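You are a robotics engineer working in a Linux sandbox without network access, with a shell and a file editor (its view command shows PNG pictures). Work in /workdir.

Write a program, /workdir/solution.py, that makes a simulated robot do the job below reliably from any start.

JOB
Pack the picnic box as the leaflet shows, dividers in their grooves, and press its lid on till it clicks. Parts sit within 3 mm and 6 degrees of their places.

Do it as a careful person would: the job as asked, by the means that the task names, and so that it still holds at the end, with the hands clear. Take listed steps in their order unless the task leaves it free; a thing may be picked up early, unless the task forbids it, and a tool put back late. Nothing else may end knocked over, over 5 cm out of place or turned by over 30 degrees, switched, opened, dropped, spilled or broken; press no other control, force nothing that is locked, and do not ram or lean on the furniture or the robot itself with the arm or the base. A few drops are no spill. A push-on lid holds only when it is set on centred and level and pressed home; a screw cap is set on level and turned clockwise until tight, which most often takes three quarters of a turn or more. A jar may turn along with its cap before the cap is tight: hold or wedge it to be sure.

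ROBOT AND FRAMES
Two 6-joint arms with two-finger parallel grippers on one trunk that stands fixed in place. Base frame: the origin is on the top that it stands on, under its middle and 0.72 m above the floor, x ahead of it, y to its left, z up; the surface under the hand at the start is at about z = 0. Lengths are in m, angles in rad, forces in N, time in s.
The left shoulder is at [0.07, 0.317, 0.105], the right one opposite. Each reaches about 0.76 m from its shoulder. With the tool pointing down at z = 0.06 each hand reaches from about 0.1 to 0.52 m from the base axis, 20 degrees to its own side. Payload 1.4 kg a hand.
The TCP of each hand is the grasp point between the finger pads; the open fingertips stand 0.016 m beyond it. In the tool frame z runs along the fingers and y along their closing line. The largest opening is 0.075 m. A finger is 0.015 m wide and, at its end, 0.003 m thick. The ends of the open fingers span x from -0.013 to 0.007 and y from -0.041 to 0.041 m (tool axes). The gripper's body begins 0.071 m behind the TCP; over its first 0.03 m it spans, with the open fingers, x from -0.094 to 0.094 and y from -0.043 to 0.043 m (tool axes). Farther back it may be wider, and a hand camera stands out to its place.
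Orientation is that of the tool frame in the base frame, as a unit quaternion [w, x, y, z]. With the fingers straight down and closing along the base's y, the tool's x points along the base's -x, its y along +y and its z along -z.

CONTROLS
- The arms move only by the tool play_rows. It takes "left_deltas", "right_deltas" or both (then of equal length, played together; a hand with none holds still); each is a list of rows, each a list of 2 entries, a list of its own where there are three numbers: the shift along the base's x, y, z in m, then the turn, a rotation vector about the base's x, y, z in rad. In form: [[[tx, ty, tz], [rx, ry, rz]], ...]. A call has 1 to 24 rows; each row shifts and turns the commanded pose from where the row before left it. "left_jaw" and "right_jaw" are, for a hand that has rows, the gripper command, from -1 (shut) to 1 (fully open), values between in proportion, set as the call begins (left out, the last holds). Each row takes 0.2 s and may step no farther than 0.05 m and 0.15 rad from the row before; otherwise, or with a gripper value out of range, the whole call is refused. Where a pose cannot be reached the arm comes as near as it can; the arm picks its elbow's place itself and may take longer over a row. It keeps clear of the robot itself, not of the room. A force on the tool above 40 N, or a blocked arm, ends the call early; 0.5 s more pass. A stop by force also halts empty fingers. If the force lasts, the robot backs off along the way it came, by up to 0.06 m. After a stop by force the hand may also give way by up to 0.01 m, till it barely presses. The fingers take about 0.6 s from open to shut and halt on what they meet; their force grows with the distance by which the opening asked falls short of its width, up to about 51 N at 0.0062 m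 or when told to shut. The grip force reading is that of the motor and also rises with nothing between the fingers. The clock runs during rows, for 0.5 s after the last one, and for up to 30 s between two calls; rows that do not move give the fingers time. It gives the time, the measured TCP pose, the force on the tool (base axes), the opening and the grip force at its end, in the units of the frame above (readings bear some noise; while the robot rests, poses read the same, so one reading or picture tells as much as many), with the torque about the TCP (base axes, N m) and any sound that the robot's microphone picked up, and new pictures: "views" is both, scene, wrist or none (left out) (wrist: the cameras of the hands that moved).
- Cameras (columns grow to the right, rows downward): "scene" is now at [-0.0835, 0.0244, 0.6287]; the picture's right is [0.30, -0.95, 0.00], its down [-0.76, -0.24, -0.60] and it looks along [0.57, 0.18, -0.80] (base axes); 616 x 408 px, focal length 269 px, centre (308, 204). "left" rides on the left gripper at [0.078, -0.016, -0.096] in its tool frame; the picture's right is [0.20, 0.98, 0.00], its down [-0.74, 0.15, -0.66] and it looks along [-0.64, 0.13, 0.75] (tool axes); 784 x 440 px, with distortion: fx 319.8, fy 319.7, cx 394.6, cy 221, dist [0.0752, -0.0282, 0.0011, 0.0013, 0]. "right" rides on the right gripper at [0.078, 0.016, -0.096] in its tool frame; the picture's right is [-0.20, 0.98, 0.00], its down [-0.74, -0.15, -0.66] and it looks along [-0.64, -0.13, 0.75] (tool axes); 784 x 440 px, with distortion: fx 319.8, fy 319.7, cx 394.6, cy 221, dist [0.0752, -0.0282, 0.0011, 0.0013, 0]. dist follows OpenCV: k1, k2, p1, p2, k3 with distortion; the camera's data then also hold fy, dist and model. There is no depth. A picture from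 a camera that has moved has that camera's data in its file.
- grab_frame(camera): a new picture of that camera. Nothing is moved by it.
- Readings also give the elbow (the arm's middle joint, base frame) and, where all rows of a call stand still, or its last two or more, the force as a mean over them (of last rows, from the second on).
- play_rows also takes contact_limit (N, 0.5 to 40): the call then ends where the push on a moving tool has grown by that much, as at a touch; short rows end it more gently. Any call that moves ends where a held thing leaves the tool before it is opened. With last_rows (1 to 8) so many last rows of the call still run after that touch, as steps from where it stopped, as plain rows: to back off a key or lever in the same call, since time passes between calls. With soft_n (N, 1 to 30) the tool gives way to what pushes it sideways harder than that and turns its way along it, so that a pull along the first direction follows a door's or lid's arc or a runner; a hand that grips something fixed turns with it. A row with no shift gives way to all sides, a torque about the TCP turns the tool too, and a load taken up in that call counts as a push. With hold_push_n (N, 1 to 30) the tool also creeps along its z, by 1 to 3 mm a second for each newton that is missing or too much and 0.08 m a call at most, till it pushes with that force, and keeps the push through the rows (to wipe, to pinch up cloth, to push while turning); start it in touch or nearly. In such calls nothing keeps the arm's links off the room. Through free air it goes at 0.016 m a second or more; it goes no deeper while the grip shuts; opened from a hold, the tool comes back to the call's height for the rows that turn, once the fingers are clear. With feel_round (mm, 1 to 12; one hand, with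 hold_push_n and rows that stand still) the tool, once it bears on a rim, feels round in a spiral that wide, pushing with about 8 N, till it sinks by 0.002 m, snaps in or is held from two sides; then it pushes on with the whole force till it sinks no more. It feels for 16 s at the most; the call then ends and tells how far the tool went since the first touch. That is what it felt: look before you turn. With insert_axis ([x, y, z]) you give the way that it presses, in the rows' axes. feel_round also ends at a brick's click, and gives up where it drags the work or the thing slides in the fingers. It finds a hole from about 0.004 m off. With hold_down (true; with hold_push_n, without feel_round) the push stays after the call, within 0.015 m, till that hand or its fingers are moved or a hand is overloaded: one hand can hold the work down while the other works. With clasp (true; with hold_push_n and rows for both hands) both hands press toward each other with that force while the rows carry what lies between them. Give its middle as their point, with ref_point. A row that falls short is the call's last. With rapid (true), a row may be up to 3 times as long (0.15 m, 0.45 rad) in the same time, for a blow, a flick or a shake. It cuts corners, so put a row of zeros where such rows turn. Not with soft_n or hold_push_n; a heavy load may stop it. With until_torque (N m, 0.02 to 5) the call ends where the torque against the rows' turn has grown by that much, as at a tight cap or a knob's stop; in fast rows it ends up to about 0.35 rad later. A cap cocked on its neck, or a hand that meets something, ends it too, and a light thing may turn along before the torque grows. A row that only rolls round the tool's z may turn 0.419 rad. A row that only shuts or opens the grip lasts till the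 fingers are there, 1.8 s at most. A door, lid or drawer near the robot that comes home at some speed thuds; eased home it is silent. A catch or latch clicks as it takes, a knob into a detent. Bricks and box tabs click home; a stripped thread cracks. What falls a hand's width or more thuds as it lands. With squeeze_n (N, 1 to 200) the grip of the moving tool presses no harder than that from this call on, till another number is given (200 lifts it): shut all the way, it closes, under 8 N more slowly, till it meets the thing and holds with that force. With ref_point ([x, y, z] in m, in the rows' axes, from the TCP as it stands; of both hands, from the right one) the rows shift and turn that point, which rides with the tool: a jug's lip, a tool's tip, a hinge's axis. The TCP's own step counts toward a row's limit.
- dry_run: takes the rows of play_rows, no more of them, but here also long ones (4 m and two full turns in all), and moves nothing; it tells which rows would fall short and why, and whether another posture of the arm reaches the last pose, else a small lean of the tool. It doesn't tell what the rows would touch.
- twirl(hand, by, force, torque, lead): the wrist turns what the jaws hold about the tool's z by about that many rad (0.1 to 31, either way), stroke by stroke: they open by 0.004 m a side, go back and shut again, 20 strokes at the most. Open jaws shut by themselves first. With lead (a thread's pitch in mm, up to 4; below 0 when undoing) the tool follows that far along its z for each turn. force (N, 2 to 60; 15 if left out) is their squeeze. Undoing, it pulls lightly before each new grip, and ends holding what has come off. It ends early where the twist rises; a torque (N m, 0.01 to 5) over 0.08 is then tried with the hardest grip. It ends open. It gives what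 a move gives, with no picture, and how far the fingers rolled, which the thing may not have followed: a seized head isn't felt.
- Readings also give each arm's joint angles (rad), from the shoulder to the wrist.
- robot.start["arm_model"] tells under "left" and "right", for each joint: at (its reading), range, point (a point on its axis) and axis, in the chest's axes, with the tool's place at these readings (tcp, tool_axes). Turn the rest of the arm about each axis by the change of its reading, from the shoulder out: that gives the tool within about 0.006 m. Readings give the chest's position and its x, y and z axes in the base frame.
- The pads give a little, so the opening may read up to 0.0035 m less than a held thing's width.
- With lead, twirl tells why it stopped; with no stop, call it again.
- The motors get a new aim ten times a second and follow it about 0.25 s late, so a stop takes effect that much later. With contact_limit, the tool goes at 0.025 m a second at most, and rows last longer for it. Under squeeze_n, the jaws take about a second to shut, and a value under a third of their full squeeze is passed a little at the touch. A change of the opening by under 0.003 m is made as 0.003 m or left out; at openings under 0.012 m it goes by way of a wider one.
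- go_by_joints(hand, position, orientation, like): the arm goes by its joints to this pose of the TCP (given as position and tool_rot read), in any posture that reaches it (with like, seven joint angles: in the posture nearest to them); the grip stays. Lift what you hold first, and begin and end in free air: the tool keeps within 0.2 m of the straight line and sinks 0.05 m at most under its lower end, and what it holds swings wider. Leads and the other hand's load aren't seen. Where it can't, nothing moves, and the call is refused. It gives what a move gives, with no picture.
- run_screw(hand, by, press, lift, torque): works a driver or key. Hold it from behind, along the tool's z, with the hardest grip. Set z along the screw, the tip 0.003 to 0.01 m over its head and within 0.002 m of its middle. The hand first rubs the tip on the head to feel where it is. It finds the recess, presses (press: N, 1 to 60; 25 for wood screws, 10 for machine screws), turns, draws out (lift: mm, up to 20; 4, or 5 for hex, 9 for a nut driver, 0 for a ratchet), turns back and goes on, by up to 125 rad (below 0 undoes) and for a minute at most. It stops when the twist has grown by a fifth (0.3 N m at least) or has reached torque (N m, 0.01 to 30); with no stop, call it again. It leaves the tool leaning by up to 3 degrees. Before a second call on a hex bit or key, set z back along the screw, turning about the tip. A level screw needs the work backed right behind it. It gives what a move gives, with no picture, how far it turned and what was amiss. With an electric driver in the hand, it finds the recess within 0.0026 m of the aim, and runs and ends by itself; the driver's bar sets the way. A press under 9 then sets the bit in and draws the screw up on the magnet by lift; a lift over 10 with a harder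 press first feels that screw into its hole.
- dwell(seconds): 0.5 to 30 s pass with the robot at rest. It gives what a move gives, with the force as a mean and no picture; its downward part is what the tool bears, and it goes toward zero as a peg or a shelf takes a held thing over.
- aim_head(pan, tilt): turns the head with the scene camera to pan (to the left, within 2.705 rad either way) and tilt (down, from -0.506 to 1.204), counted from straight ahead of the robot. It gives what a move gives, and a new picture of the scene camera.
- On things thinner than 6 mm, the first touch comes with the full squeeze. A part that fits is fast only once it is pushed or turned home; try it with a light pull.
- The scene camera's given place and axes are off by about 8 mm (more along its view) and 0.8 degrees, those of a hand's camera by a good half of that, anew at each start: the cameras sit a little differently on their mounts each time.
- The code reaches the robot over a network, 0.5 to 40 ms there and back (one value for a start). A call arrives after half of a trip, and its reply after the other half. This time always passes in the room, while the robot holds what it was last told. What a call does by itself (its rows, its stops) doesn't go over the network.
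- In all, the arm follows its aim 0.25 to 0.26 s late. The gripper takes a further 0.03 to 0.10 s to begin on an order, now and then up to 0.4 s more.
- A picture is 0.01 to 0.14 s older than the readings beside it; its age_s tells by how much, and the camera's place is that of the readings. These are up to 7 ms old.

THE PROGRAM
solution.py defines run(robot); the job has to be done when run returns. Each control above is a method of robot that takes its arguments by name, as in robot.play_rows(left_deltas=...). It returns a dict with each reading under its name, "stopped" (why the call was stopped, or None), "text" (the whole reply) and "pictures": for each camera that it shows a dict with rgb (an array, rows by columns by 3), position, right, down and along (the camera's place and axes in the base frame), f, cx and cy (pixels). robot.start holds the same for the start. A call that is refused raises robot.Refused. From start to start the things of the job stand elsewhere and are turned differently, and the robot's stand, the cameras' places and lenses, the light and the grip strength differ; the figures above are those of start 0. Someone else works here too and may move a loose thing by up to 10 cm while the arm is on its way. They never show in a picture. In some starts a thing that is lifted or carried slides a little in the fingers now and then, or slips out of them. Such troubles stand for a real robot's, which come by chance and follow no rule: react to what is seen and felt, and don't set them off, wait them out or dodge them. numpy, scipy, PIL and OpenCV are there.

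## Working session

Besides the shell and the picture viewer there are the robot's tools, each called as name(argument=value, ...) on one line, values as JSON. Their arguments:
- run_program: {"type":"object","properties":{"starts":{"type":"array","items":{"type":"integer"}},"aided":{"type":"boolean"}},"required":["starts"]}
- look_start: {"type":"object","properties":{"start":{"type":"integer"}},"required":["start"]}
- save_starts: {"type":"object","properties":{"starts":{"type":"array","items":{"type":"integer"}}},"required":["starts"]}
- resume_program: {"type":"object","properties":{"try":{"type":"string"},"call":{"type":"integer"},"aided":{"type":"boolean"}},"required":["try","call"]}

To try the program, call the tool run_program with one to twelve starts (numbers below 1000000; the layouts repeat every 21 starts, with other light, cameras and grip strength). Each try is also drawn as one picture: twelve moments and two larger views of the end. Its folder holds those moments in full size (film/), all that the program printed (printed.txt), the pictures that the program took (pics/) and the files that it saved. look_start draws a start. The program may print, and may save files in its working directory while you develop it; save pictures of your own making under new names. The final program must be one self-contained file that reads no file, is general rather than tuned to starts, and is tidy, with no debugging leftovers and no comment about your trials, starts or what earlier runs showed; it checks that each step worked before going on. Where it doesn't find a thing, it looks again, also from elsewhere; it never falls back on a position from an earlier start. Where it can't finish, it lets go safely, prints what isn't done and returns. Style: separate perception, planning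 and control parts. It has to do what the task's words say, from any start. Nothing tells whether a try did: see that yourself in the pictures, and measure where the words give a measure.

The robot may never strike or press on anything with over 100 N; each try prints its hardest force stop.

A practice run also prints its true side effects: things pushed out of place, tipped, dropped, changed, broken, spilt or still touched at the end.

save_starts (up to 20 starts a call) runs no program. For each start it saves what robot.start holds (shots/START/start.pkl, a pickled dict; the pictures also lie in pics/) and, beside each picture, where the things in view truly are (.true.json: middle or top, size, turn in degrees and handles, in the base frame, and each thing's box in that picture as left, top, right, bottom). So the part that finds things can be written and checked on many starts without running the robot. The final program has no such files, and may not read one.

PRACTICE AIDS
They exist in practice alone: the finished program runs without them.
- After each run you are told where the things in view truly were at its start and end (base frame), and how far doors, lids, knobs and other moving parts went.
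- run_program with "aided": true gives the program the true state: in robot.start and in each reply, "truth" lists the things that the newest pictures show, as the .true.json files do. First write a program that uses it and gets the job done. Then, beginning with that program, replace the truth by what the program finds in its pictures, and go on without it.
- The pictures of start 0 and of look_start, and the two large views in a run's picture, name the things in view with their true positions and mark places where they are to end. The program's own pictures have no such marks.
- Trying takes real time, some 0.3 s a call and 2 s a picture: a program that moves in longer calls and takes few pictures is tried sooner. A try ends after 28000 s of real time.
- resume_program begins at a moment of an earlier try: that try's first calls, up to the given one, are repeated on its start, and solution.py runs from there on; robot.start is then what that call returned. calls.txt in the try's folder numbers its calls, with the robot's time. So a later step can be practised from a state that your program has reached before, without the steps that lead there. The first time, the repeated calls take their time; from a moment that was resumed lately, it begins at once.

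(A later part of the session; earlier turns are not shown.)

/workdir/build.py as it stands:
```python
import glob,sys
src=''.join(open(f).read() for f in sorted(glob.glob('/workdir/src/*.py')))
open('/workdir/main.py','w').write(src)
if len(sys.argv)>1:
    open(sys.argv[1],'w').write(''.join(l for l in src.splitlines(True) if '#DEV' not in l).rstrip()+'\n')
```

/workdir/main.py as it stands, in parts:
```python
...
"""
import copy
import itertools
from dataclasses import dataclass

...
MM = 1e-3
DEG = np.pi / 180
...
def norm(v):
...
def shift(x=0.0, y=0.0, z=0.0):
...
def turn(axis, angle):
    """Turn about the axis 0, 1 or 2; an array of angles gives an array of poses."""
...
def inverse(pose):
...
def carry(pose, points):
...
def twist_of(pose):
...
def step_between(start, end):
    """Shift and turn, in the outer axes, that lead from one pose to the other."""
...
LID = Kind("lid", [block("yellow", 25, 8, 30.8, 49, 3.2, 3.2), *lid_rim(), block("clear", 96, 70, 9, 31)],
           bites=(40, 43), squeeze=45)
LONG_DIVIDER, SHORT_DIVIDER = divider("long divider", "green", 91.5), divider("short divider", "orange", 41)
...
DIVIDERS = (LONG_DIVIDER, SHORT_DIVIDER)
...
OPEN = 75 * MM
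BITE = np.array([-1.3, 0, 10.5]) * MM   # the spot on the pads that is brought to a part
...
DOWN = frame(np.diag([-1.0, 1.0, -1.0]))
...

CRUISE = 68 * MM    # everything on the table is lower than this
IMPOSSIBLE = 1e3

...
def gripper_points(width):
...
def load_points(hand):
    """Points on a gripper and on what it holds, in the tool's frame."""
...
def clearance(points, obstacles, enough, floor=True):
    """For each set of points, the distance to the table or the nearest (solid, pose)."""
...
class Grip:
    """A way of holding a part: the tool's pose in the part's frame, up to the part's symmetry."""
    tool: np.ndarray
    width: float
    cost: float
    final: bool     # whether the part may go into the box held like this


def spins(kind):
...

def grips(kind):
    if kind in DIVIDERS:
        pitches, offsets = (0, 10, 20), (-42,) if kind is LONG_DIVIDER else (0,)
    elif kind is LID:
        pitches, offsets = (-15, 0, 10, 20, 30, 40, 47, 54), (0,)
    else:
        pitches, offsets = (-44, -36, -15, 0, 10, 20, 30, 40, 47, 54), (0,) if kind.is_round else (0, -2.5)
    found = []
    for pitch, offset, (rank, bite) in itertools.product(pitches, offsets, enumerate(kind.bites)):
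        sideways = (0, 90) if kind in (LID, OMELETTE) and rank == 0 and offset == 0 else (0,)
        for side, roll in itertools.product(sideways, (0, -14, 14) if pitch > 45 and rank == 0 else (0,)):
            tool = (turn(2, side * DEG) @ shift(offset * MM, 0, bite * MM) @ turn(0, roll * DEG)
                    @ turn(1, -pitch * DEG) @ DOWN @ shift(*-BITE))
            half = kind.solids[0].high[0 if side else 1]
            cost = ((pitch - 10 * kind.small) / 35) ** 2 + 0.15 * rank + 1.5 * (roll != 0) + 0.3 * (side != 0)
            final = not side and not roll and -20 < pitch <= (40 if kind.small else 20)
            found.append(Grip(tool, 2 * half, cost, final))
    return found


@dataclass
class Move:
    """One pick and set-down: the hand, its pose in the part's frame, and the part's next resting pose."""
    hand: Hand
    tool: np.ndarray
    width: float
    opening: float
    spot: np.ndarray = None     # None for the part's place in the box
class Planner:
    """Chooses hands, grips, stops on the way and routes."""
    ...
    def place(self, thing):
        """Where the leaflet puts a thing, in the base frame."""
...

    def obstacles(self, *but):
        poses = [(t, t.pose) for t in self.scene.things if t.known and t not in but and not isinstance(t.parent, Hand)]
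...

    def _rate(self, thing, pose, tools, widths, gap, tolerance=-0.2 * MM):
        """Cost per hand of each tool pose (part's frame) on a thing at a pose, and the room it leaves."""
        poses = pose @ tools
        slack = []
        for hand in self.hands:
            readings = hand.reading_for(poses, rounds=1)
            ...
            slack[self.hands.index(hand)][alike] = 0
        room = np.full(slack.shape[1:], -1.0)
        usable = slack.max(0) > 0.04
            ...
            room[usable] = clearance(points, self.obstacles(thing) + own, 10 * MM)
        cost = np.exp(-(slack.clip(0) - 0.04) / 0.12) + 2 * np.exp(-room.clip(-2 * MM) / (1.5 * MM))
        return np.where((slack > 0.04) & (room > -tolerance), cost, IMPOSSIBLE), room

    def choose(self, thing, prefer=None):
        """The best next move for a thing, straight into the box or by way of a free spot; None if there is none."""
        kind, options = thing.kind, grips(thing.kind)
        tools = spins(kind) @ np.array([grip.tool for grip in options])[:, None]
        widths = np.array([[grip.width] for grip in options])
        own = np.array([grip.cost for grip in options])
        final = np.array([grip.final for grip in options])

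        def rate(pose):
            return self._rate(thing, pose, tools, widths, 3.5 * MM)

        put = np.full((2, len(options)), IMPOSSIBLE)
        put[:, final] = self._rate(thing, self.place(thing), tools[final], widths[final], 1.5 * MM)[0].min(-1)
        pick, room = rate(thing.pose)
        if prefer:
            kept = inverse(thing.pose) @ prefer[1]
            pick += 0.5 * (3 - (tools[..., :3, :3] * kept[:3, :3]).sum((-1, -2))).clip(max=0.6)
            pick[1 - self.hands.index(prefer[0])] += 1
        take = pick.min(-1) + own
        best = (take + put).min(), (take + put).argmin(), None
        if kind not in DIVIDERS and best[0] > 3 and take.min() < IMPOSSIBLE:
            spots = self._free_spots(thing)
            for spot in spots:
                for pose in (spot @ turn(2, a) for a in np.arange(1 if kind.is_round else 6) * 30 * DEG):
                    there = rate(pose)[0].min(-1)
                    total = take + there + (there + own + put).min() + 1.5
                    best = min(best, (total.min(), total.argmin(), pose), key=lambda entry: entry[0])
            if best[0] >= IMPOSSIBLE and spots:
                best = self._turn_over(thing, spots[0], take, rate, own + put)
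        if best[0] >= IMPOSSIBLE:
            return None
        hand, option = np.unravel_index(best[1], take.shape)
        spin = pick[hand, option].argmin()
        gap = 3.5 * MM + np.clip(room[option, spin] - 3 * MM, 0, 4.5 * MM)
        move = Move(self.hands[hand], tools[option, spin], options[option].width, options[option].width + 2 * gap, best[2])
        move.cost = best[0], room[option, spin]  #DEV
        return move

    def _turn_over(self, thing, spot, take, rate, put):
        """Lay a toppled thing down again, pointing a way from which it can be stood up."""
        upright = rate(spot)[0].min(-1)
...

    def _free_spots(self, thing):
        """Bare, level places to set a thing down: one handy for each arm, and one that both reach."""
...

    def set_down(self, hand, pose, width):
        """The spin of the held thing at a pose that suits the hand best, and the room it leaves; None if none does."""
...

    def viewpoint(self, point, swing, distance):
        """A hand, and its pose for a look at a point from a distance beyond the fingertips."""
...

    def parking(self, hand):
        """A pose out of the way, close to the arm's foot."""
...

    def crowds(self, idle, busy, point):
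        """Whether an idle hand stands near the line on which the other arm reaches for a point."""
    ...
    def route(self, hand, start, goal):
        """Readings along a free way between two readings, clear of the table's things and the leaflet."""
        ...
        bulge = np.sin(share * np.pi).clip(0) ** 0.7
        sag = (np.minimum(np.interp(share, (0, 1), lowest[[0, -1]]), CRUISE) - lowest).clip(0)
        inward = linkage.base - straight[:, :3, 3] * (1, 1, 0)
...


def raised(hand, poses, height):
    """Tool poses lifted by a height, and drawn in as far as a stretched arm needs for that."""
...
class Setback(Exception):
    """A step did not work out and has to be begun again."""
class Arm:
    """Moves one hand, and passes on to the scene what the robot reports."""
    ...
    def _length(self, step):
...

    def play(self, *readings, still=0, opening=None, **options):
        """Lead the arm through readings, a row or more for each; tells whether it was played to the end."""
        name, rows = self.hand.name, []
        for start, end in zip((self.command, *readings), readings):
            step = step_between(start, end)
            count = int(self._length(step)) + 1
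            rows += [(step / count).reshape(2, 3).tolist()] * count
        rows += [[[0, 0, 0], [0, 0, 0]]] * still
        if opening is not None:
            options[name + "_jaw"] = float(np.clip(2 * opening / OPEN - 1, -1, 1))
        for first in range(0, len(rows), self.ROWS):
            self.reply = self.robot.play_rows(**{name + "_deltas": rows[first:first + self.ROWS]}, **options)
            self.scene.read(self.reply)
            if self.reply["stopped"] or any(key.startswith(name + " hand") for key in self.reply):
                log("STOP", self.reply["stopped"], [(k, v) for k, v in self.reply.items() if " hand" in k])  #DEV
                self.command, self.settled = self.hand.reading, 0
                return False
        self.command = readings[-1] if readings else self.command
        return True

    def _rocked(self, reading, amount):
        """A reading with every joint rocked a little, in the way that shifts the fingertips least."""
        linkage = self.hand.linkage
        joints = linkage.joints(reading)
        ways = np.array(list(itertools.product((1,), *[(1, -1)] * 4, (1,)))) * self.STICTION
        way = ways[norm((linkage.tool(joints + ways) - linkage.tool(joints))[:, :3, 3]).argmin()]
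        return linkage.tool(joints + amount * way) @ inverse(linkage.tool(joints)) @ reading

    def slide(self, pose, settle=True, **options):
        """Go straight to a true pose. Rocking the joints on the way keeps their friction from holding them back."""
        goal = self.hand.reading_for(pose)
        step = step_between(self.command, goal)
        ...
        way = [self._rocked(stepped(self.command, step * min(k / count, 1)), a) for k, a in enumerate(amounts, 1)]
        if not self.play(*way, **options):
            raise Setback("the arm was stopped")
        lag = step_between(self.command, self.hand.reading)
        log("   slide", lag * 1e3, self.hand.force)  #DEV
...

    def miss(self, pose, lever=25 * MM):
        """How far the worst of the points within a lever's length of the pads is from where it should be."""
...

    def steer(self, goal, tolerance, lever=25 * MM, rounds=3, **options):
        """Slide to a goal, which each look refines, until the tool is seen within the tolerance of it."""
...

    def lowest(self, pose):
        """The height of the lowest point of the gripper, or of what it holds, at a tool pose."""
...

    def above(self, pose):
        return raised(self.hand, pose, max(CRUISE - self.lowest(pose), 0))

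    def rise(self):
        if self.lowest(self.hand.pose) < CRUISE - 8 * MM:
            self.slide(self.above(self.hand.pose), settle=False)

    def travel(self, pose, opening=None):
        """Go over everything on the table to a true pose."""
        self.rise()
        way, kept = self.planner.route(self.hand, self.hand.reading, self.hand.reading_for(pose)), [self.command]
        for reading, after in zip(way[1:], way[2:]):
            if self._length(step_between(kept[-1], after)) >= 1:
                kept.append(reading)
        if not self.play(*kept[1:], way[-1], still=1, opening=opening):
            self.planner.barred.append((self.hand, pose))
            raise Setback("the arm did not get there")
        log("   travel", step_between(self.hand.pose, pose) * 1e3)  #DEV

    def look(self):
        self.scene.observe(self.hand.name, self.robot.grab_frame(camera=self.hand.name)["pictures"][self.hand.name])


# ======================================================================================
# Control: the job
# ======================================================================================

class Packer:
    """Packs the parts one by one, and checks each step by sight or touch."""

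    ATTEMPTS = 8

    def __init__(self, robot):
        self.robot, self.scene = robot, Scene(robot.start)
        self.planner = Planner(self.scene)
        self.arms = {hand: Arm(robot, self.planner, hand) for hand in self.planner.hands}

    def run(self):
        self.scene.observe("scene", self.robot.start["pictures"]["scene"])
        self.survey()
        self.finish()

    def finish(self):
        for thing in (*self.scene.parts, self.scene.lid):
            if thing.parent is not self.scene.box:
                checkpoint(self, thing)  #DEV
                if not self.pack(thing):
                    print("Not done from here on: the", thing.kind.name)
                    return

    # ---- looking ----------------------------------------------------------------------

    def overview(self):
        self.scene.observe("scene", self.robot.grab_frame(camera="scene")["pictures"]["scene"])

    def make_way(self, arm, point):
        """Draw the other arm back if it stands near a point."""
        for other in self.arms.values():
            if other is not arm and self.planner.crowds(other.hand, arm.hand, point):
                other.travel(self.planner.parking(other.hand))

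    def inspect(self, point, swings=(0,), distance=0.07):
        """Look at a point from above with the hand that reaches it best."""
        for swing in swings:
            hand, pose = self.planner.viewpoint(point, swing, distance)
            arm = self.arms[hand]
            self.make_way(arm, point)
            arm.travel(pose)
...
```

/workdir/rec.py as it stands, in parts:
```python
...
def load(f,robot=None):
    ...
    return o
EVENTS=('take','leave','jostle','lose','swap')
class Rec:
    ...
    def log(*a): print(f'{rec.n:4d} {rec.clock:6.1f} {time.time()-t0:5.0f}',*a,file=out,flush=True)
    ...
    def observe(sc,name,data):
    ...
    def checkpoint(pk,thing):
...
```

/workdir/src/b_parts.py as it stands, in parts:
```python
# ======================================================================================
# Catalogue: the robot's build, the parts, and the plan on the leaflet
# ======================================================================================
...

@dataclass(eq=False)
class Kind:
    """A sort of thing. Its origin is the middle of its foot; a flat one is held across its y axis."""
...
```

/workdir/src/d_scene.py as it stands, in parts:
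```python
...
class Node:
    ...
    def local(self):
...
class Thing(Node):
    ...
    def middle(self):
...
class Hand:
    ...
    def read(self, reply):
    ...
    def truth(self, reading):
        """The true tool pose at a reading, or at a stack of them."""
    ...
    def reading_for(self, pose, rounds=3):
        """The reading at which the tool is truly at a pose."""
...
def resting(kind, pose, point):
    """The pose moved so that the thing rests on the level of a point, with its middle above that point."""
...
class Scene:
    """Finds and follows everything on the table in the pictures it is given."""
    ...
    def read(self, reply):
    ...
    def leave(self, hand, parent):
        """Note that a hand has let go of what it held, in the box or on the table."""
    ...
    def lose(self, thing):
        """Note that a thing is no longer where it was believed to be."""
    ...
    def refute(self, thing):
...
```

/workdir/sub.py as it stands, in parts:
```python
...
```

```bash
cd /workdir; cat > e.py <<'E'
from sub import *
sub('e','''CRUISE = 68 * MM    # everything on the table is lower than this
IMPOSSIBLE''','''IMPOSSIBLE''')
cut('e','def grips(kind):','@dataclass\nclass Move','''def grips(kind):
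    """Steep grips for the box, flat ones for a long reach, and ones from the side for a toppled thing."""
    if kind in DIVIDERS:
        ways = itertools.product((0, 10, 20), (-42 if kind is LONG_DIVIDER else 0,), kind.bites, (0,), (0,))
    elif kind is LID:
        ways = [*itertools.product((-15, 0, 10, 20, 30, 40), (0,), kind.bites, (0, 90), (0,)),
                *itertools.product((47, 54, 59, 63), (0, -15), kind.bites, (0, -15, 15), (0,)),
                *itertools.product((47, 54, 59, 63), (0,), kind.bites, (90, 78, 102), (0,))]
    else:
        sides = (0,) if kind.is_round else (0, 90)
        ways = [*itertools.product((-44, -36, -15, 0, 10, 20, 30, 40), (0,), kind.bites, sides, (0,)),
                *itertools.product((47, 53, 57, 62, 68), (0, -5, -9)[:3 * kind.is_round or 1], kind.bites[-2:], sides, (0,)),
                *itertools.product((47, 54), (0,), kind.bites[:1], (0,), (0, -14, 14)),
                *itertools.product((-90, -70, 70, 90), (0,), kind.bites[:len(kind.topples)], (0,), (0,))]
    found = []
    for pitch, offset, bite, side, roll in ways:
        tool = (shift(offset * MM, 0, bite * MM) @ turn(2, side * DEG) @ turn(0, roll * DEG) @ turn(1, -pitch * DEG)
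                @ DOWN @ shift(*-BITE))
        skew = abs((side + 45) % 90 - 45)
        width = 2 * kind.solids[0].high[0 if side > 45 else 1]
        cost = 0.15 * kind.bites.index(bite) + 0.3 * (side > 45) + 0.1 * (abs(roll) + skew) + abs(offset) * 0.15 * kind.small
        final = not side and not roll and -20 < pitch <= (40 if kind.small else 20)
        found.append(Grip(tool, width, width + 0.6 * MM * skew, cost, final))
    return found


''')
sub('e','''    width: float
    cost: float
    final: bool ''','''    width: float
    span: float     # the width as the open fingers pass it
    cost: float
    final: bool ''')
sub('e','''    def obstacles(self, *but):''','''    def misfit(self, thing):
        """How far a thing is from its place, as a share of what is allowed."""
        if thing.lost or thing.parent is not self.scene.box:
            return np.inf
        kind, off = thing.kind, inverse(self.place(thing)) @ thing.pose
        cosine = off[2, 2] if kind.is_round else (abs(np.diag(off)[:3]).sum() - 1) / 2
        shares = [norm(carry(off, kind.middle[None])[0] - kind.middle) / (3 * MM), np.arccos(min(cosine, 1)) / (6 * DEG)]
        if not kind.small:
            shares.append(abs(carry(off, kind.points)[:, 2] - kind.points[:, 2]).max() / (3.5 * MM))
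        return max(shares)

    def next_part(self, leeway):
        """The first part in the leaflet's order that is not in its place; of like parts, the nearest goes first."""
        parts = self.scene.parts
        first = next((thing for thing in parts if self.misfit(thing) > leeway(thing)), None)
        if first is None or first.parent:
            return first
        nearest = min((thing for thing in parts if thing.kind is first.kind and not thing.parent),
                      key=lambda t: np.inf if t.lost else min(norm(t.middle - hand.linkage.base) for hand in self.hands))
        i, j = parts.index(first), parts.index(nearest)
        parts[i], parts[j] = nearest, first
        return nearest

    def cruise(self):
        """A height above everything on the table but the leaflet."""
        lid = self.scene.lid
        return (90 if lid.parent is self.scene.box else 68) * MM

    def obstacles(self, *but):''')
sub('e','''        cost = np.exp(-(slack.clip(0) - 0.04) / 0.12) + 2 * np.exp(-room.clip(-2 * MM) / (1.5 * MM))
''','''        cost = np.exp(-(slack.clip(0) - 0.04) / 0.12) + 2 * np.exp(-room.clip(-2 * MM) / (1.5 * MM)) + 3 * (1 + poses[..., 2, 2])
''')
cut('e','    def choose(self','    def _free_spots','''    def choose(self, thing, prefer=None):
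        """The best next move for a thing, straight into the box or by way of a free spot; None if there is none."""
        kind, options = thing.kind, grips(thing.kind)
        tools = spins(kind) @ np.array([grip.tool for grip in options])[:, None]
        spans = np.array([[grip.span] for grip in options])
        own = np.array([grip.cost for grip in options])
        final = np.array([grip.final for grip in options])

        def rate(pose):
            return self._rate(thing, pose, tools, spans, 3.5 * MM)[0].min(-1)

        put = np.full((2, len(options)), IMPOSSIBLE)
        put[:, final] = self._rate(thing, self.place(thing), tools[final], spans[final], 1.5 * MM)[0].min(-1)
        pick, room = self._rate(thing, thing.pose, tools, spans, 3.5 * MM)
        if prefer:
            kept = inverse(thing.pose) @ prefer[1]
            pick += 0.5 * (3 - (tools[..., :3, :3] * kept[:3, :3]).sum((-1, -2))).clip(max=0.6)
            pick[1 - self.hands.index(prefer[0])] += 1
        take = pick.min(-1) + own
        plans = [(take + put, None)]
        if kind not in DIVIDERS and 2.8 < plans[0][0].min() and take.min() < IMPOSSIBLE:
            for standing, leaning, lying in self._stops(thing):
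                upright = rate(standing)
                onward = (upright + own + put).min() + 1
                plans.append((take + upright + onward, standing))
                if min(total.min() for total, _ in plans) >= IMPOSSIBLE:
                    plans += [(take + rate(pose) + onward + 1, pose) for pose in leaning]
                    for pose in lying:
                        there = rate(pose)
                        plans.append((take + there + (there + own + upright).min() + onward + 3, pose))
        total, spot = min(plans, key=lambda plan: plan[0].min())
        if total.min() >= IMPOSSIBLE:
            return None
        hand, index = np.unravel_index(total.argmin(), total.shape)
        grip, spin = options[index], pick[hand, index].argmin()
        gap = 3.5 * MM + np.clip(room[index, spin] - 3 * MM, 0, 4.5 * MM)
        move = Move(self.hands[hand], tools[index, spin], grip.width, min(grip.span + 2 * gap, OPEN), spot)
        move.cost = total.min(), room[index, spin]  #DEV
        return move

    def _stops(self, thing):
        """Poses at free spots: each an upright one, ones that keep the thing's lean, and ones that leave it lying."""
        kind, lean = thing.kind, np.arccos(min(abs(thing.pose[2, 2]), 1))
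        for spot in self._free_spots(thing):
            turned = [resting(kind, turn(2, yaw) @ thing.pose, spot[:3, 3]) for yaw in np.arange(12) * 30 * DEG]
            for k in range(1 if kind.is_round else 6):
                leaning = turned if k == 0 and 3 * DEG < lean < 35 * DEG else []
                yield spot @ turn(2, k * 30 * DEG), leaning, turned if k == 0 and lean >= 35 * DEG else []

    def refuge(self, hand, width):
        """A free spot at which the held thing can be set down as it is held; None if there is none."""
        stops = list(self._stops(hand.held))
        poses = [stop[0] for stop in stops] + [pose for stop in stops for pose in stop[1] + stop[2]]
        return next((pose for pose in poses if self.set_down(hand, pose, width)), None)

    def vacant(self, thing, pose):
        return clearance(carry(pose, thing.kind.points), self.obstacles(thing, self.scene.mat), 5 * MM, floor=False) > 2 * MM

''')
cut('e','    def viewpoint(self','    def parking','''    def viewpoint(self, point, across, distance):
        """A hand, and its pose for a look at a point from a distance; the view crosses a direction, if one is given."""
        tilts, swings = (grid.ravel() for grid in np.meshgrid(np.arange(0, 56, 11) * DEG, np.arange(-100, 101, 20) * DEG))
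        views = []
        for hand in self.hands:
            x, y, _ = point - hand.linkage.base
            poses = (shift(*point) @ turn(2, np.arctan2(y, x)) @ turn(1, -tilts) @ turn(2, swings) @ DOWN
                     @ shift(0.2 * distance, 0, -distance - 16 * MM))
            poses[:, 2, 3] += (self.cruise() - carry(poses, load_points(hand))[..., 2].min(1)).clip(0)
            room = clearance(carry(poses, gripper_points(OPEN)), self.obstacles(), 12 * MM)
            costs = (np.hypot(x, y) + 0.17 * tilts + 0.05 * abs(swings) + 50 * (12 * MM - room) + (poses[:, :3, 0] @ across) ** 2
                     + IMPOSSIBLE * (self._slack(hand, poses) < 0.06))
            views.append((costs.min(), hand, poses[costs.argmin()]))
        return min(views, key=lambda view: view[0])[1:]

''')
cut('e','        slack = []\n        for hand in self.hands:','        room = np.full','''        slack = np.array([np.minimum(self._slack(hand, poses), self._slack(hand, raised(hand, poses, 0.045)) + 0.03)
                          for hand in self.hands])
''')
sub('e','''    def _rate(self, thing''','''    def _slack(self, hand, poses):
        """How far a hand's joints keep from their limits at true poses; none where the robot has declined to go."""
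        slack = hand.linkage.slack(hand.reading_for(poses, rounds=1))
        for barred in (pose for owner, pose in self.barred if owner is hand):
            slack[(norm(poses[..., :3, 3] - barred[:3, 3]) < 0.02) & ((poses * barred)[..., :3, :3].sum((-1, -2)) > 2.99)] = 0
        return slack

    def _rate(self, thing''')
sub('e','(np.minimum(np.interp(share, (0, 1), lowest[[0, -1]]), CRUISE)','(np.minimum(np.interp(share, (0, 1), lowest[[0, -1]]), self.cruise())')
E
python3 e.py; python3 build.py; (python3 t_plan.py 0 1 2 3 4 5 6 7 8 9 10 > /tmp/p1 & python3 t_plan.py 11 12 13 14 15 16 17 18 19 20 >/tmp/p2; wait); cat /tmp/p1 /tmp/p2 | sed 's/\[fin[^]]*room/[/g; s/LD[^ ]* SD[^ ]*//; s/BC:[^ >]* RC:[^ >]* //'
```

```text
0 7s   R:l-40/1.9[3.6] R:l-30/3.0>l0/1.1[1.5] R:l-30/2.9>l0/1.0[1.5] R:l0/1.0[1.5] PC:l15/1.2[2.2] GC:l15/1.2[2.2] O:l-20/0.8[2.5] O:r44/4.4>l-10/0.4[3.3] B:l-10/0.3[4.0] L:l-59/5.9>l-20/0.8[4.6]
1 5s   R:l-40/2.0[2.7] R:l-40/3.3[0.6] R:l0/1.0[1.5] R:l0/1.0[1.5] PC:l15/1.2[2.2] GC:? O:l-20/0.8[4.2] O:l-10/0.4[5.2] B:l-10/0.3[4.0] L:l-47/4.3>l-20/0.8[4.6]
2 4s   R:l-30/1.1[4.4] R:l-40/3.2[0.6] R:l-20/2.0[0.9] R:l0/1.1[1.5] PC:l15/1.4[2.2] GC:l15/1.2[2.2] O:l-20/0.8[2.5] O:l-10/0.3[3.3] B:l-10/0.3[4.0] L:l-47/4.3>l-20/0.8[4.6]
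3 6s   R:l-54/4.1>l-10/0.4[3.5] R:l-40/3.2[0.6] R:l0/1.0[1.5] R:l0/1.1[1.5] PC:l15/1.3[2.2] GC:l15/1.3[2.2] O:l15/0.8[6.8] O:l70/7.7>l-54/3.3>l-10/0.4[3.3] B:l-10/0.3[4.0] L:l-47/4.4>l-20/0.8[4.6]
4 6s   R:l-20/0.8[3.7] R:l-54/4.6>l0/1.1[1.5] R:l15/2.5[1.8] R:l0/1.0[1.5] PC:l15/1.4[2.2] GC:l15/1.3[2.2] O:l15/0.7[6.8] O:l-10/0.5[3.3] B:l44/3.9>l-10/0.3[4.0] L:l-63/6.1>l-20/0.8[4.6]
5 6s   R:l-20/0.6[3.7] R:l0/2.3>r0/1.2[1.5] R:l0/2.2>r0/1.1[1.5] R:r0/1.1[1.5] PC:r15/1.3[2.2] GC:r15/1.3[2.2] O:r-20/0.8[2.5] O:r-10/0.3[5.2] B:r-10/0.4[4.0] L:l0/2.2>r-20/0.8[4.6]
6 4s   R:l-30/1.1[4.4] R:l-53/4.8>l0/1.1[1.5] R:l15/2.5[1.8] R:l0/1.1[1.5] PC:l15/1.2[2.2] GC:l15/1.2[2.2] O:l15/0.7[6.8] O:l0/0.4[3.7] B:l-10/0.3[4.0] L:l-47/4.3>l-20/0.8[4.6]
7 4s   R:l-30/1.1[4.4] R:l-47/4.1>l0/1.1[1.5] R:l-20/2.0[0.9] R:l0/1.4[1.5] PC:l15/1.2[2.2] GC:l15/1.3[2.2] O:l-20/0.8[4.2] O:l0/0.6[5.5] B:l-10/0.3[4.0] L:l-59/5.8>l-20/0.8[4.6]
8 7s   R:l-53/4.2>l-10/0.4[3.5] R:l-54/4.7>l0/1.1[1.5] R:l-20/2.0[0.9] R:l0/1.1[1.5] PC:l15/1.2[2.2] GC:? O:l15/1.0[6.8] O:l-10/0.4[3.3] B:l-10/0.3[4.0] L:l-59/5.4>l-20/0.8[4.6]
9 9s   R:l-47/3.3>l-10/0.4[3.5] R:l-30/2.9>l0/1.1[1.5] R:l0/1.0[1.5] R:l0/1.8[1.5] PC:r-54/4.3>l15/1.2[2.2] GC:l15/1.2[2.2] O:l15/0.5[6.8] O:l-10/0.5[3.3] B:l-57/4.8>l-10/0.3[4.0] L:l-59/5.4>l-20/0.8[4.6]
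10 5s   R:l-20/0.6[3.7] R:l0/2.3>r0/1.2[1.5] R:l0/2.2>r0/1.1[1.5] R:r0/1.7[1.5] PC:r15/1.3[2.2] GC:r15/1.2[2.2] O:r15/0.6[6.8] O:r-10/0.4[3.3] B:r-10/0.3[4.0] L:l0/2.2>r-20/0.8[4.6]
11 7s   R:l-54/4.2>l-10/0.4[3.5] R:l-40/3.2[0.6] R:l-30/2.9>l0/1.0[1.5] R:l0/1.1[1.5] PC:l15/1.4[2.2] GC:l15/1.3[2.2] O:l15/0.5[6.8] O:l-10/0.3[3.3] B:l-10/0.3[4.0] L:l-54/5.0>l-20/0.8[4.6]
12 5s   R:l-54/4.1>l-10/0.4[3.5] R:l-40/3.2[0.6] R:l-20/2.0[0.9] R:l0/1.1[1.5] PC:l15/1.4[2.2] GC:l15/1.2[2.2] O:l15/0.6[6.8] O:l-10/0.3[3.3] B:l-10/0.3[4.0] L:l-59/5.7>l-20/0.8[4.6]
13 6s   R:l-30/1.1[4.4] R:l-30/2.9>l0/1.1[1.5] R:l15/2.5[1.8] R:l0/1.0[1.5] PC:l15/1.2[2.2] GC:l-53/4.7>l15/1.2[2.2] O:l-20/0.9[2.5] O:l-10/0.4[5.2] B:l-10/0.3[4.0] L:l-47/4.3>l-20/0.8[4.6]
14 5s   R:l-54/4.0>l-10/0.4[3.5] R:l15/2.5[1.8] R:l0/1.1[1.5] R:? PC:l15/1.3[2.2] GC:l15/1.3[2.2] O:l-10/1.2[2.2] O:l-10/0.3[3.3] B:l-10/0.3[4.0] L:l-47/4.3>l-20/0.8[4.6]
15 4s   R:NONE R:l-30/3.1>l0/1.1[1.5] R:l15/2.5[1.8] R:l0/1.1[1.5] PC:l15/1.2[2.2] GC:l15/1.5[2.2] O:l15/0.6[6.8] O:l-10/0.3[3.3] B:l-10/0.3[4.0] L:l-47/4.3>l-20/0.8[4.6]
16 5s   R:l-30/1.1[4.4] R:l-54/4.9>l0/1.1[1.5] R:l15/2.5[1.8] R:l0/1.2[1.5] PC:l15/1.2[2.2] GC:l15/1.3[2.2] O:r-54/3.6>l15/0.7[6.8] O:l-10/0.3[5.2] B:l-10/0.3[4.0] L:l-54/5.3>l-20/0.8[4.6]
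17 3s   R:l-20/0.6[3.7] R:r-20/2.5[0.9] R:r0/1.8[1.5] R:? PC:r15/1.4[2.2] GC:r15/1.2[2.2] O:r15/0.5[6.8] O:r-10/0.4[3.3] B:r-10/0.3[4.0] L:l0/2.2>r-20/0.8[4.6]
18 6s   R:l-57/6.4>l-10/0.4[3.5] R:l-30/2.9>l0/1.1[1.5] R:l-30/2.9>l0/1.0[1.5] R:l0/1.1[1.5] PC:l15/1.3[2.2] GC:l15/1.2[2.2] O:l-20/0.8[2.5] O:l-10/0.4[5.2] B:l-10/0.3[4.0] L:l-47/4.3>l-20/0.8[4.6]
19 5s   R:l-57/5.0>l-10/0.4[3.5] R:l-20/2.3[0.9] R:l15/2.5[1.8] R:l0/1.0[1.5] BC:l0/0.1[8.7] RC:r36/2.6>l0/0.1[8.7] PC:l15/1.2[2.2] GC:l15/1.4[2.2] O:l-20/0.8[2.5] O:l-10/0.4[3.3] B:l-10/0.3[4.0] L:l-63/7.9>l-20/0.8[4.6]
20 5s   R:NONE R:l-30/2.9>l0/1.1[1.5] R:l-20/2.1[0.9] R:l0/1.0[1.5] PC:l15/1.4[2.2] GC:l15/1.2[2.2] O:l15/0.5[6.8] O:l-10/0.4[5.2] B:l-10/0.3[4.0] L:l-47/4.3>l-20/0.8[4.6]
```

```bash
cd /workdir; cat > e.py <<'E'
from sub import *
cut('f','    def play(self','    def _rocked','''    def play(self, *readings, still=0, opening=None, **options):
        """Lead the arm through readings, a row or more for each."""
        name, rows = self.hand.name, []
        for start, end in zip((self.command, *readings), readings):
            step = step_between(start, end)
            count = int(self._length(step)) + 1
            rows += [(step / count).reshape(2, 3).tolist()] * count
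        rows += [[[0, 0, 0], [0, 0, 0]]] * still
        if opening is not None:
            options[name + "_jaw"] = float(np.clip(2 * opening / OPEN - 1, -1, 1))
        for first in range(0, len(rows), self.ROWS):
            try:
                self.reply = self.robot.play_rows(**{name + "_deltas": rows[first:first + self.ROWS]}, **options)
            except self.robot.Refused as refusal:
                self.resume()
                raise Setback(str(refusal))
            self.scene.read(self.reply)
            short = any(key.startswith(name + " hand") for key in self.reply)
            if short and readings:
                self.planner.barred.append((self.hand, self.hand.truth(readings[-1])))
            if short or self.reply["stopped"]:
                log("STOP", self.reply["stopped"], [(k, v) for k, v in self.reply.items() if " hand" in k])  #DEV
                self.resume()
                raise Setback(self.reply["stopped"] or "the arm does not reach there")
        self.command = readings[-1] if readings else self.command

    def resume(self):
        """Go on from where the tool has got to."""
        self.command, self.settled = self.hand.reading, 0

''')
sub('f','''        return linkage.tool(joints + amount * way) @''','''        rocked = (joints + amount * way).clip(np.minimum(linkage.LOW, joints), np.maximum(linkage.HIGH, joints))
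        return linkage.tool(rocked) @''')
sub('f','''        if not self.play(*way, **options):
            raise Setback("the arm was stopped")
''','''        self.play(*way, **options)
''')
cut('f','    def steer(self','    def lowest','''    def steer(self, goal, tolerance, lever=25 * MM, rounds=3, watch=(), **options):
        """Slide to a goal, which each look refines, until the tool is seen within the tolerance of it."""
        for _ in range(rounds):
            self.slide(goal(), **options)
            self.look(*watch)
            log("   miss", step_between(self.hand.pose, goal()) * 1e3)  #DEV
            if self.miss(goal(), lever) < tolerance:
                return
        if self.miss(goal(), lever) > tolerance + 3 * MM:
            raise Setback("the hand does not get where it should")

''')
cut('f','    def above(self','# ======================================================================================\n# Control: the job','''    def above(self, pose):
        return raised(self.hand, pose, max(self.planner.cruise() - self.lowest(pose), 0))

    def rise(self):
        if self.lowest(self.hand.pose) < self.planner.cruise() - 8 * MM:
            self.slide(self.above(self.hand.pose), settle=False)

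    def travel(self, pose, opening=None):
        """Go over everything on the table to a true pose."""
        self.rise()
        way, kept = self.planner.route(self.hand, self.hand.reading, self.hand.reading_for(pose)), [self.command]
        for reading, after in zip(way[1:], way[2:]):
            if self._length(step_between(kept[-1], after)) >= 1:
                kept.append(reading)
        self.play(*kept[1:], way[-1], still=1, opening=opening)
        log("   travel", step_between(self.hand.pose, pose) * 1e3)  #DEV

    def look(self, *watch):
        """Take a picture, which has to show the watched things."""
        self.scene.observe(self.hand.name, self.robot.grab_frame(camera=self.hand.name)["pictures"][self.hand.name])
        for thing in watch:
            if not self.scene.shows(thing):
                if thing is not self.hand.held:
                    self.scene.lose(thing)
                raise Setback("the %s is not where it was" % thing.kind.name)

    def grips(self, width, squeeze):
        """Shut the fingers; tells whether they have met something of about this width."""
        self.play(still=1, opening=0, squeeze_n=squeeze)
        log(" shut", self.hand.width * 1e3, width * 1e3, self.reply[self.hand.name + "_gripper_force"])  #DEV
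        return 0.55 * width < self.hand.width < 1.2 * width + 3 * MM


''')
cut('f','class Packer:',None,'''class Packer:
    """Packs the parts one by one, and checks each step by sight or touch."""

    ATTEMPTS = 12

    def __init__(self, robot):
        self.robot, self.scene = robot, Scene(robot.start)
        self.planner = Planner(self.scene)
        self.arms = {hand: Arm(robot, self.planner, hand) for hand in self.planner.hands}
        self.attempts, self.placings = Counter(), Counter()
        self.packed, self.reviewed, self.closed = set(), False, False
        self.move, self.unseen = None, 0

    def run(self):
        self.scene.observe("scene", self.robot.start["pictures"]["scene"])
        self.finish()

    def finish(self):
        while (thing := self.upcoming()) and self.attempts[thing] < self.ATTEMPTS:
            checkpoint(self, thing)  #DEV
            self.attempts[thing] += 1
            try:
                self.advance(thing)
            except Setback as setback:
                print("Setback with the %s: %s" % (thing.kind.name, setback))
                log("SETBACK", setback)  #DEV
        self.withdraw()
        undone = [t.kind.name for t in self.scene.parts if t not in self.packed] + ["lid"] * (not self.closed)
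        print("Not done: " + ", ".join(undone) if undone else "The box is packed and its lid has clicked home.")

    def leeway(self, thing):
        """The share of the tolerance that a part may use up: little at first, more once it has been set right."""
        return 0.95 if thing in self.packed else min(0.5 + 0.17 * self.placings[thing], 1.2)

    def upcoming(self):
        """The thing to deal with next; the box itself stands for a look at it from both sides."""
        scene = self.scene
        held = [hand.held for hand in self.arms if hand.held]
        if held or self.closed:
            return held[0] if held else None
        if not self.attempts[scene.lid]:
            part = self.planner.next_part(self.leeway)
            self.packed = set(scene.parts[:scene.parts.index(part)] if part else scene.parts)
            if not scene.box.sure or not (part or self.reviewed):
                return scene.box
            if part:
                return part
        return scene.lid

    def advance(self, thing):
        """Bring a thing one stage nearer to where it belongs."""
        self.steady()
        if thing is self.scene.box:
            return self.review()
        self.reviewed = False
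        self.locate(self.scene.box)
        if not isinstance(thing.parent, Hand):
            self.locate(thing)
            if thing.kind is LID and self.planner.misfit(thing) < 1.5:
                return self.press_home()
            if thing.kind is not LID and self.planner.misfit(thing) < self.leeway(thing):
                return
            self.pick(thing)
        self.scene.focus, arm = thing, self.arms[thing.parent]
        if self.move.spot is not None or self.unseen > 1 or not self.planner.set_down(arm.hand, self.planner.place(thing), self.move.width):
            self.set_aside(arm)
        elif thing.kind in DIVIDERS:
            self.insert(arm)
        elif thing.kind is LID:
            self.cover(arm)
        else:
            self.put(arm, lambda: self.planner.place(thing), self.scene.box)

    def steady(self):
        """Make sure that what should be in a hand still is, and that both hands are clear of the table's things."""
        for hand, arm in self.arms.items():
            if hand.held and not arm.grips(self.move.width, hand.held.kind.squeeze):
                print("The %s has slipped out of the fingers." % hand.held.kind.name)
                self.scene.lose(hand.held)
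                arm.play(still=2, opening=OPEN / 2)
            arm.rise()

    def withdraw(self):
        """Set down whatever is still held, and draw both hands back."""
        for hand, arm in self.arms.items():
            for step in (self.steady, lambda: hand.held and self.set_aside(arm), lambda: hand.held and self.lower(arm),
                         lambda: arm.travel(self.planner.parking(hand))):
                with contextlib.suppress(Setback):
                    step()

    # ---- looking ----------------------------------------------------------------------

    def overview(self):
        self.scene.observe("scene", self.robot.grab_frame(camera="scene")["pictures"]["scene"])

    def make_way(self, arm, point):
        """Draw the other arm back if it stands near a point."""
        for other in self.arms.values():
            if other is not arm and self.planner.crowds(other.hand, arm.hand, point):
                other.travel(self.planner.parking(other.hand))

    def inspect(self, point, across=np.zeros(3), distance=0.07):
        """Look at a point with the hand that reaches it best, across a direction if one is given."""
        hand, pose = self.planner.viewpoint(point, across, distance)
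        arm = self.arms[hand]
        self.make_way(arm, point)
        arm.travel(pose, opening=None if hand.held or hand.width > 20 * MM else OPEN)
        arm.look()

    def review(self):
        """Look at the box and what is in it from the long side and from the short side."""
        box = self.scene.box
        self.locate(box)
        for axis in (0, 1):
            self.inspect(box.middle, box.pose[:3, axis], 0.09)
        self.reviewed = True

    def lookouts(self, thing):
        """Look ever more widely for a thing, pausing after each look."""
        yield
        yield self.overview()
        if thing.known:
            yield self.inspect(thing.middle, distance=0.1)
        for hand, arm in self.arms.items():
            arm.travel(self.planner.parking(hand))
        pan, tilt = self.robot.start["head pan, tilt"]
        for sideways, down in ((0, 0), (0.5, -0.15), (-0.6, 0), (0, 0.25), (0, 0)):
            reply = self.robot.aim_head(pan=pan + sideways, tilt=min(tilt + down, 1.2))
            self.scene.read(reply)
            yield self.scene.observe("scene", reply["pictures"]["scene"])
        for point in self.planner.beats():
            yield self.inspect(point, distance=0.1)

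    def locate(self, thing):
        """Find a thing and confirm it from close by."""
        self.scene.focus = thing
        for _ in self.lookouts(thing):
            if not thing.lost and not thing.sure:
                count = self.scene.count
                for axis in (0, 1):
                    if not thing.sure:
                        self.inspect(thing.middle, np.zeros(3) if thing.kind.small and not axis else thing.pose[:3, axis])
                if thing.seen > count:
                    thing.sure = True
                else:
                    self.scene.refute(thing)
            if not thing.lost:
                return
        self.scene.phantoms.clear()
        self.attempts[thing] += self.ATTEMPTS // 3
        raise Setback("the %s is not to be found" % thing.kind.name)

    # ---- taking -----------------------------------------------------------------------

    def approach(self, thing):
        """Hover over a thing, ready for the best grip on it as it is seen from there."""
        move = self.planner.choose(thing)
        for _ in range(4):
            if move is None:
                break
            log("pick", thing.kind.name, move.hand.name, np.array(move.cost) * (1, 1e3), thing.middle * 1e3, "tilt %.0f" % (np.arccos(-(thing.pose @ move.tool)[2, 2]) / DEG), move.spot is None)  #DEV
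            arm = self.arms[move.hand]
            self.make_way(arm, thing.middle)
            arm.travel(arm.above(thing.pose @ move.tool), move.opening)
            arm.look(thing)
            move = self.planner.choose(thing, prefer=(move.hand, thing.pose @ move.tool))
            if move and move.hand is arm.hand and arm.miss(arm.above(thing.pose @ move.tool), 0.06) < 25 * MM:
                return arm, move
        self.planner.barred.clear()
        self.scene.lose(thing)
        raise Setback("no grip reaches it")

    def pick(self, thing):
        arm, move = self.approach(thing)
        height = carry(thing.pose, thing.kind.points)[:, 2].max() + 7 * MM - arm.lowest(thing.pose @ move.tool)
        arm.steer(lambda: raised(arm.hand, thing.pose @ move.tool, np.clip(height, 10 * MM, 40 * MM)), 3 * MM,
                  watch=[thing], opening=move.opening)
        arm.steer(lambda: thing.pose @ move.tool, 1.8 * MM)
        if not arm.grips(move.width, thing.kind.squeeze):
            arm.play(still=3, opening=move.opening)
            self.scene.lose(thing)
            raise Setback("the fingers did not close on it")
        self.scene.take(arm.hand, thing, inverse(move.tool), move.width)
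        self.move, self.unseen = move, 0
        arm.rise()

    # ---- setting down -----------------------------------------------------------------

    def bring(self, arm, target, parent):
        """Carry the held thing to above a target; gives a function for the tool's pose there, and the room it has."""
        thing, choice = arm.hand.held, self.planner.set_down(arm.hand, target(), self.move.width)
        if choice is None:
            raise Setback("it cannot be set down as it is held")

        def goal(offset=np.eye(4)):
            return target() @ choice[0] @ offset @ inverse(thing.local)

        log("bring room", choice[1] * 1e3)  #DEV
        self.make_way(arm, target()[:3, 3])
        arm.travel(arm.above(goal()))
        arm.look(*[parent] * bool(parent))
        if not self.scene.shows(thing) and self.unseen < 2:
            self.unseen += 1
            raise Setback("it is not seen in the fingers")
        return goal, choice[1]

    def release(self, arm, parent, opening):
        thing = arm.hand.held
        arm.play(still=2, opening=opening)
        self.scene.leave(arm.hand, parent)
        self.placings[thing] += parent is not None
        arm.rise()
        arm.look(thing)
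        log("DONE", thing.kind.name, "%.2f" % self.planner.misfit(thing), twist_of(inverse(self.planner.place(thing)) @ thing.pose) * 1e3)  #DEV

    def put(self, arm, target, parent):
        goal, room = self.bring(arm, target, parent)
        if parent is None and not self.planner.vacant(arm.hand.held, target()):
            raise Setback("something lies on the spot")
        if parent:
            arm.steer(lambda: shift(z=36 * MM) @ goal(), 1.2 * MM, watch=[parent])
        arm.steer(lambda: shift(z=0.5 * MM) @ goal(), (1.2 if parent else 2.5) * MM, rounds=2)
        self.release(arm, parent, min(self.move.width + 2 * np.clip(room + 0.5 * MM, 1.5 * MM, 6 * MM), OPEN))

    def set_aside(self, arm):
        """Set the held thing down on a free spot, to be taken again in a better grip."""
        spot, hand = self.move.spot, arm.hand
        if spot is None or not self.planner.vacant(hand.held, spot) or not self.planner.set_down(hand, spot, self.move.width):
            spot = self.move.spot = self.planner.refuge(hand, self.move.width)
        if spot is None:
            raise Setback("there is no free spot for it")
        self.put(arm, lambda: spot, None)

    def lower(self, arm):
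        """Lower the held thing where it is until it touches, and let go."""
        with contextlib.suppress(Setback):
            arm.slide(shift(z=-arm.lowest(arm.hand.pose)) @ arm.hand.pose, settle=False, contact_limit=4)
        self.release(arm, None, OPEN)

    def insert(self, arm):
        """Start the end that lies away from the camera, push it home along the box, then lower the other."""
        thing, box = arm.hand.held, self.scene.box
        goal, _ = self.bring(arm, lambda: self.planner.place(thing), box)
        half, near = thing.kind.half[0], np.sign(thing.local[0, 0])
        dip, clear = (8 * MM, 34 * MM) if thing.kind is LONG_DIVIDER else (0, 37 * MM)

        def stage(height, back, dip):
            pivot = shift(near * half)
            return lambda: goal(shift(near * back, 0, height) @ pivot @ turn(1, -near * dip / half / 2) @ inverse(pivot))

        arm.steer(stage(clear, 2 * MM, dip), 0.9 * MM, 1.5 * half, rounds=4, watch=[box, thing])
        arm.slide(stage(25 * MM, 2 * MM, dip)(), settle=False)
        self.scene.jostle()
        arm.steer(stage(25 * MM, -0.8 * MM, dip), 1.2 * MM, half, rounds=2)
        for height, back in ((16 * MM, -0.5 * MM), (-0.5 * MM, 0)):
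            arm.slide(stage(height, back, 0)())
            self.scene.jostle()
            arm.look()
            log("   in", "%.1f" % (height * 1e3), twist_of(inverse(self.planner.place(thing)) @ thing.pose) * 1e3)  #DEV
            if arm.hand.force[2] > 7:
                raise Setback("it has not found its grooves")
        self.release(arm, box, 15 * MM)
        self.inspect(thing.middle, thing.pose[:3, 0])
        if not self.scene.shows(thing):
            self.scene.lose(thing)
        log("DONE", thing.kind.name, "%.2f" % self.planner.misfit(thing), twist_of(inverse(self.planner.place(thing)) @ thing.pose) * 1e3)  #DEV

    def cover(self, arm):
        """Set the lid on, centred and level, and push it down."""
        lid, box = arm.hand.held, self.scene.box
        goal, _ = self.bring(arm, lambda: self.planner.place(lid), box)
        arm.steer(lambda: goal(shift(z=24 * MM)), 2 * MM, 0.1, watch=[box])
        arm.steer(lambda: goal(shift(z=9 * MM)), 1 * MM, 0.1)
        arm.slide(goal(shift(z=2 * MM)))
        arm.look()
        self.push(arm)
        self.release(arm, box, self.move.width + 16 * MM)

    def press_home(self):
        """Press with shut fingers on the handle of the lid, which lies on the box."""
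        raise Setback("todo")

    def push(self, arm):
        arm.play(still=15, hold_push_n=28)
        log(arm.reply["text"])  #DEV
        self.closed = "click" in arm.reply["text"]
        arm.resume()


def run(robot):
    Packer(robot).run()
''')
sub('a','import copy\nimport itertools\n','import contextlib\nimport copy\nimport itertools\nfrom collections import Counter\n')
sub('e','''    def parking(self''','''    def beats(self):
        """Points from which, one after another, the mat and the table round it can be searched."""
        if not self.scene.mat.known:
            return []
        steps = np.linspace(-0.36, 0.36, 5)
        points = [(u, 0.06, 0.02) for u in steps] + [(u, -0.14, 0.02) for u in steps[::-1]]
        return carry(self.scene.mat.pose, np.array(points))

    def parking(self''')
s=open('rec.py').read().replace("'lose','swap')","'lose','refute')");open('rec.py','w').write(s)
E
python3 e.py; python3 build.py; python3 - <<'E'
import pickle
st=pickle.load(open('/workdir/shots/7/start.pkl','rb'));print([k for k in st]); print(st['head pan, tilt'])
E
cat solution.py
```

```text
['stopped', 'text', 'clock', 'left_position', 'left_tool_rot', 'left_wrist_force', 'left_wrist_torque', 'left_grip_width', 'left_gripper_force', 'left_joint angles', 'left_elbow', 'right_position', 'right_tool_rot', 'right_wrist_force', 'right_wrist_torque', 'right_grip_width', 'right_gripper_force', 'right_joint angles', 'right_elbow', 'chest position', 'chest axes', 'head pan, tilt', 'pictures', 'arm_model']
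[0.356, 0.908]
import sys; sys.path.insert(0,'/workdir')
import rec
def run(robot): rec.run(robot)
```

run_program(starts=[7], aided=true)

```text
start 7: the program ran to its end; ended at 366 s after 276 calls; force stops 1, the hardest at 50 N; side effects: none; picture: runs/012_start7/film.png
truly, at the start (base frame, m): seaweed rice roll middle [0.558, 0.562, 0.021], turned -145.0 degrees; long divider middle [0.297, 0.021, 0.026], turned -135.0 degrees; short divider middle [0.269, 0.049, 0.026], turned -135.0 degrees; sauce bottle middle [0.19, 0.052, 0.026], turned 36.0 degrees; seaweed rice roll middle [0.571, 0.706, 0.015], turned 57.0 degrees; seaweed rice roll middle [0.48, 0.596, 0.015], turned -46.0 degrees; seaweed rice roll middle [0.498, 0.464, 0.021], turned 176.0 degrees; fluted cup middle [0.368, 0.416, 0.017], turned -28.0 degrees; rice cake middle [0.298, 0.364, 0.022], turned -118.0 degrees; fluted cup middle [0.105, 0.15, 0.017], turned 77.0 degrees; rice cake middle [0.164, 0.375, 0.016], turned 145.0 degrees; omelette slice middle [0.249, 0.102, 0.021], turned 78.0 degrees; omelette slice middle [0.352, 0.011, 0.021], turned -116.0 degrees; snap lid middle [0.684, 0.481, 0.031], turned -33.0 degrees; flags drawer middle [0.437, -0.414, 0.042], slid to 0.0 (shut 0.0, open 0.22); candles drawer middle [0.437, -0.414, -0.098], slid to 0.0 (shut 0.0, open 0.22)
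truly, at the end (base frame, m): seaweed rice roll middle [0.421, 0.202, 0.025], turned -119.0 degrees; long divider middle [0.419, 0.233, 0.027], turned 44.0 degrees; short divider middle [0.377, 0.254, 0.027], turned 134.0 degrees; sauce bottle middle [0.2, 0.061, 0.026], turned 35.0 degrees; seaweed rice roll middle [0.571, 0.706, 0.015], turned 57.0 degrees; seaweed rice roll middle [0.45, 0.23, 0.025], turned -42.0 degrees; seaweed rice roll middle [0.48, 0.261, 0.025], turned 105.0 degrees; fluted cup middle [0.382, 0.423, 0.017], turned -28.0 degrees; rice cake middle [0.312, 0.372, 0.022], turned -119.0 degrees; fluted cup middle [0.116, 0.16, 0.017], turned 76.0 degrees; omelette slice middle [0.26, 0.11, 0.021], turned 78.0 degrees; omelette slice middle [0.362, 0.019, 0.021], turned -117.0 degrees; snap lid middle [0.699, 0.484, 0.031], turned -33.0 degrees; flags drawer middle [0.437, -0.414, 0.042], slid to 0.0 (shut 0.0, open 0.22); picnic lunch kit board middle [0.452, 0.303, 0.009], turned -136.0 degrees; cupcake middle [0.532, -0.409, 0.192]
truly, parts that move: flags drawer slides from 0 (shut) to 220 (open) mm: 0 at the start, 0 to 0 on the way, 0 at the end; candles drawer slides from 0 (shut) to 220 (open) mm: 0 at the start, 0 to 0 on the way, 0 at the end
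Setback with the roll: it is not seen in the fingers
Setback with the roll: it is not seen in the fingers
Setback with the roll: the hand does not get where it should
Setback with the roll: it is not seen in the fingers
Setback with the roll: no grip reaches it
Setback with the roll: stopped in row 10 (left hand): the force on the tool passed its limit at 50 N (the readings are from after the stop); the commanded pose is now the measured one
Setback with the roll: the arm does not reach there
Setback with the roll: the arm does not reach there
Setback with the roll: the arm does not reach there
Setback with the roll: the arm does not reach there
Setback with the roll: the arm does not reach there
Setback with the roll: the arm does not reach there
Setback with the roll: the arm does not reach there
Setback with the roll: the arm does not reach there
Setback with the roll: the arm does not reach there
Setback with the roll: the hand does not get where it should
Setback with the roll: the hand does not get where it should
Setback with the roll: the hand does not get where it should
Not done: roll, roll, roll, roll, blue cup, red cup, pink cake, green cake, omelette, omelette, bottle, lid
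```

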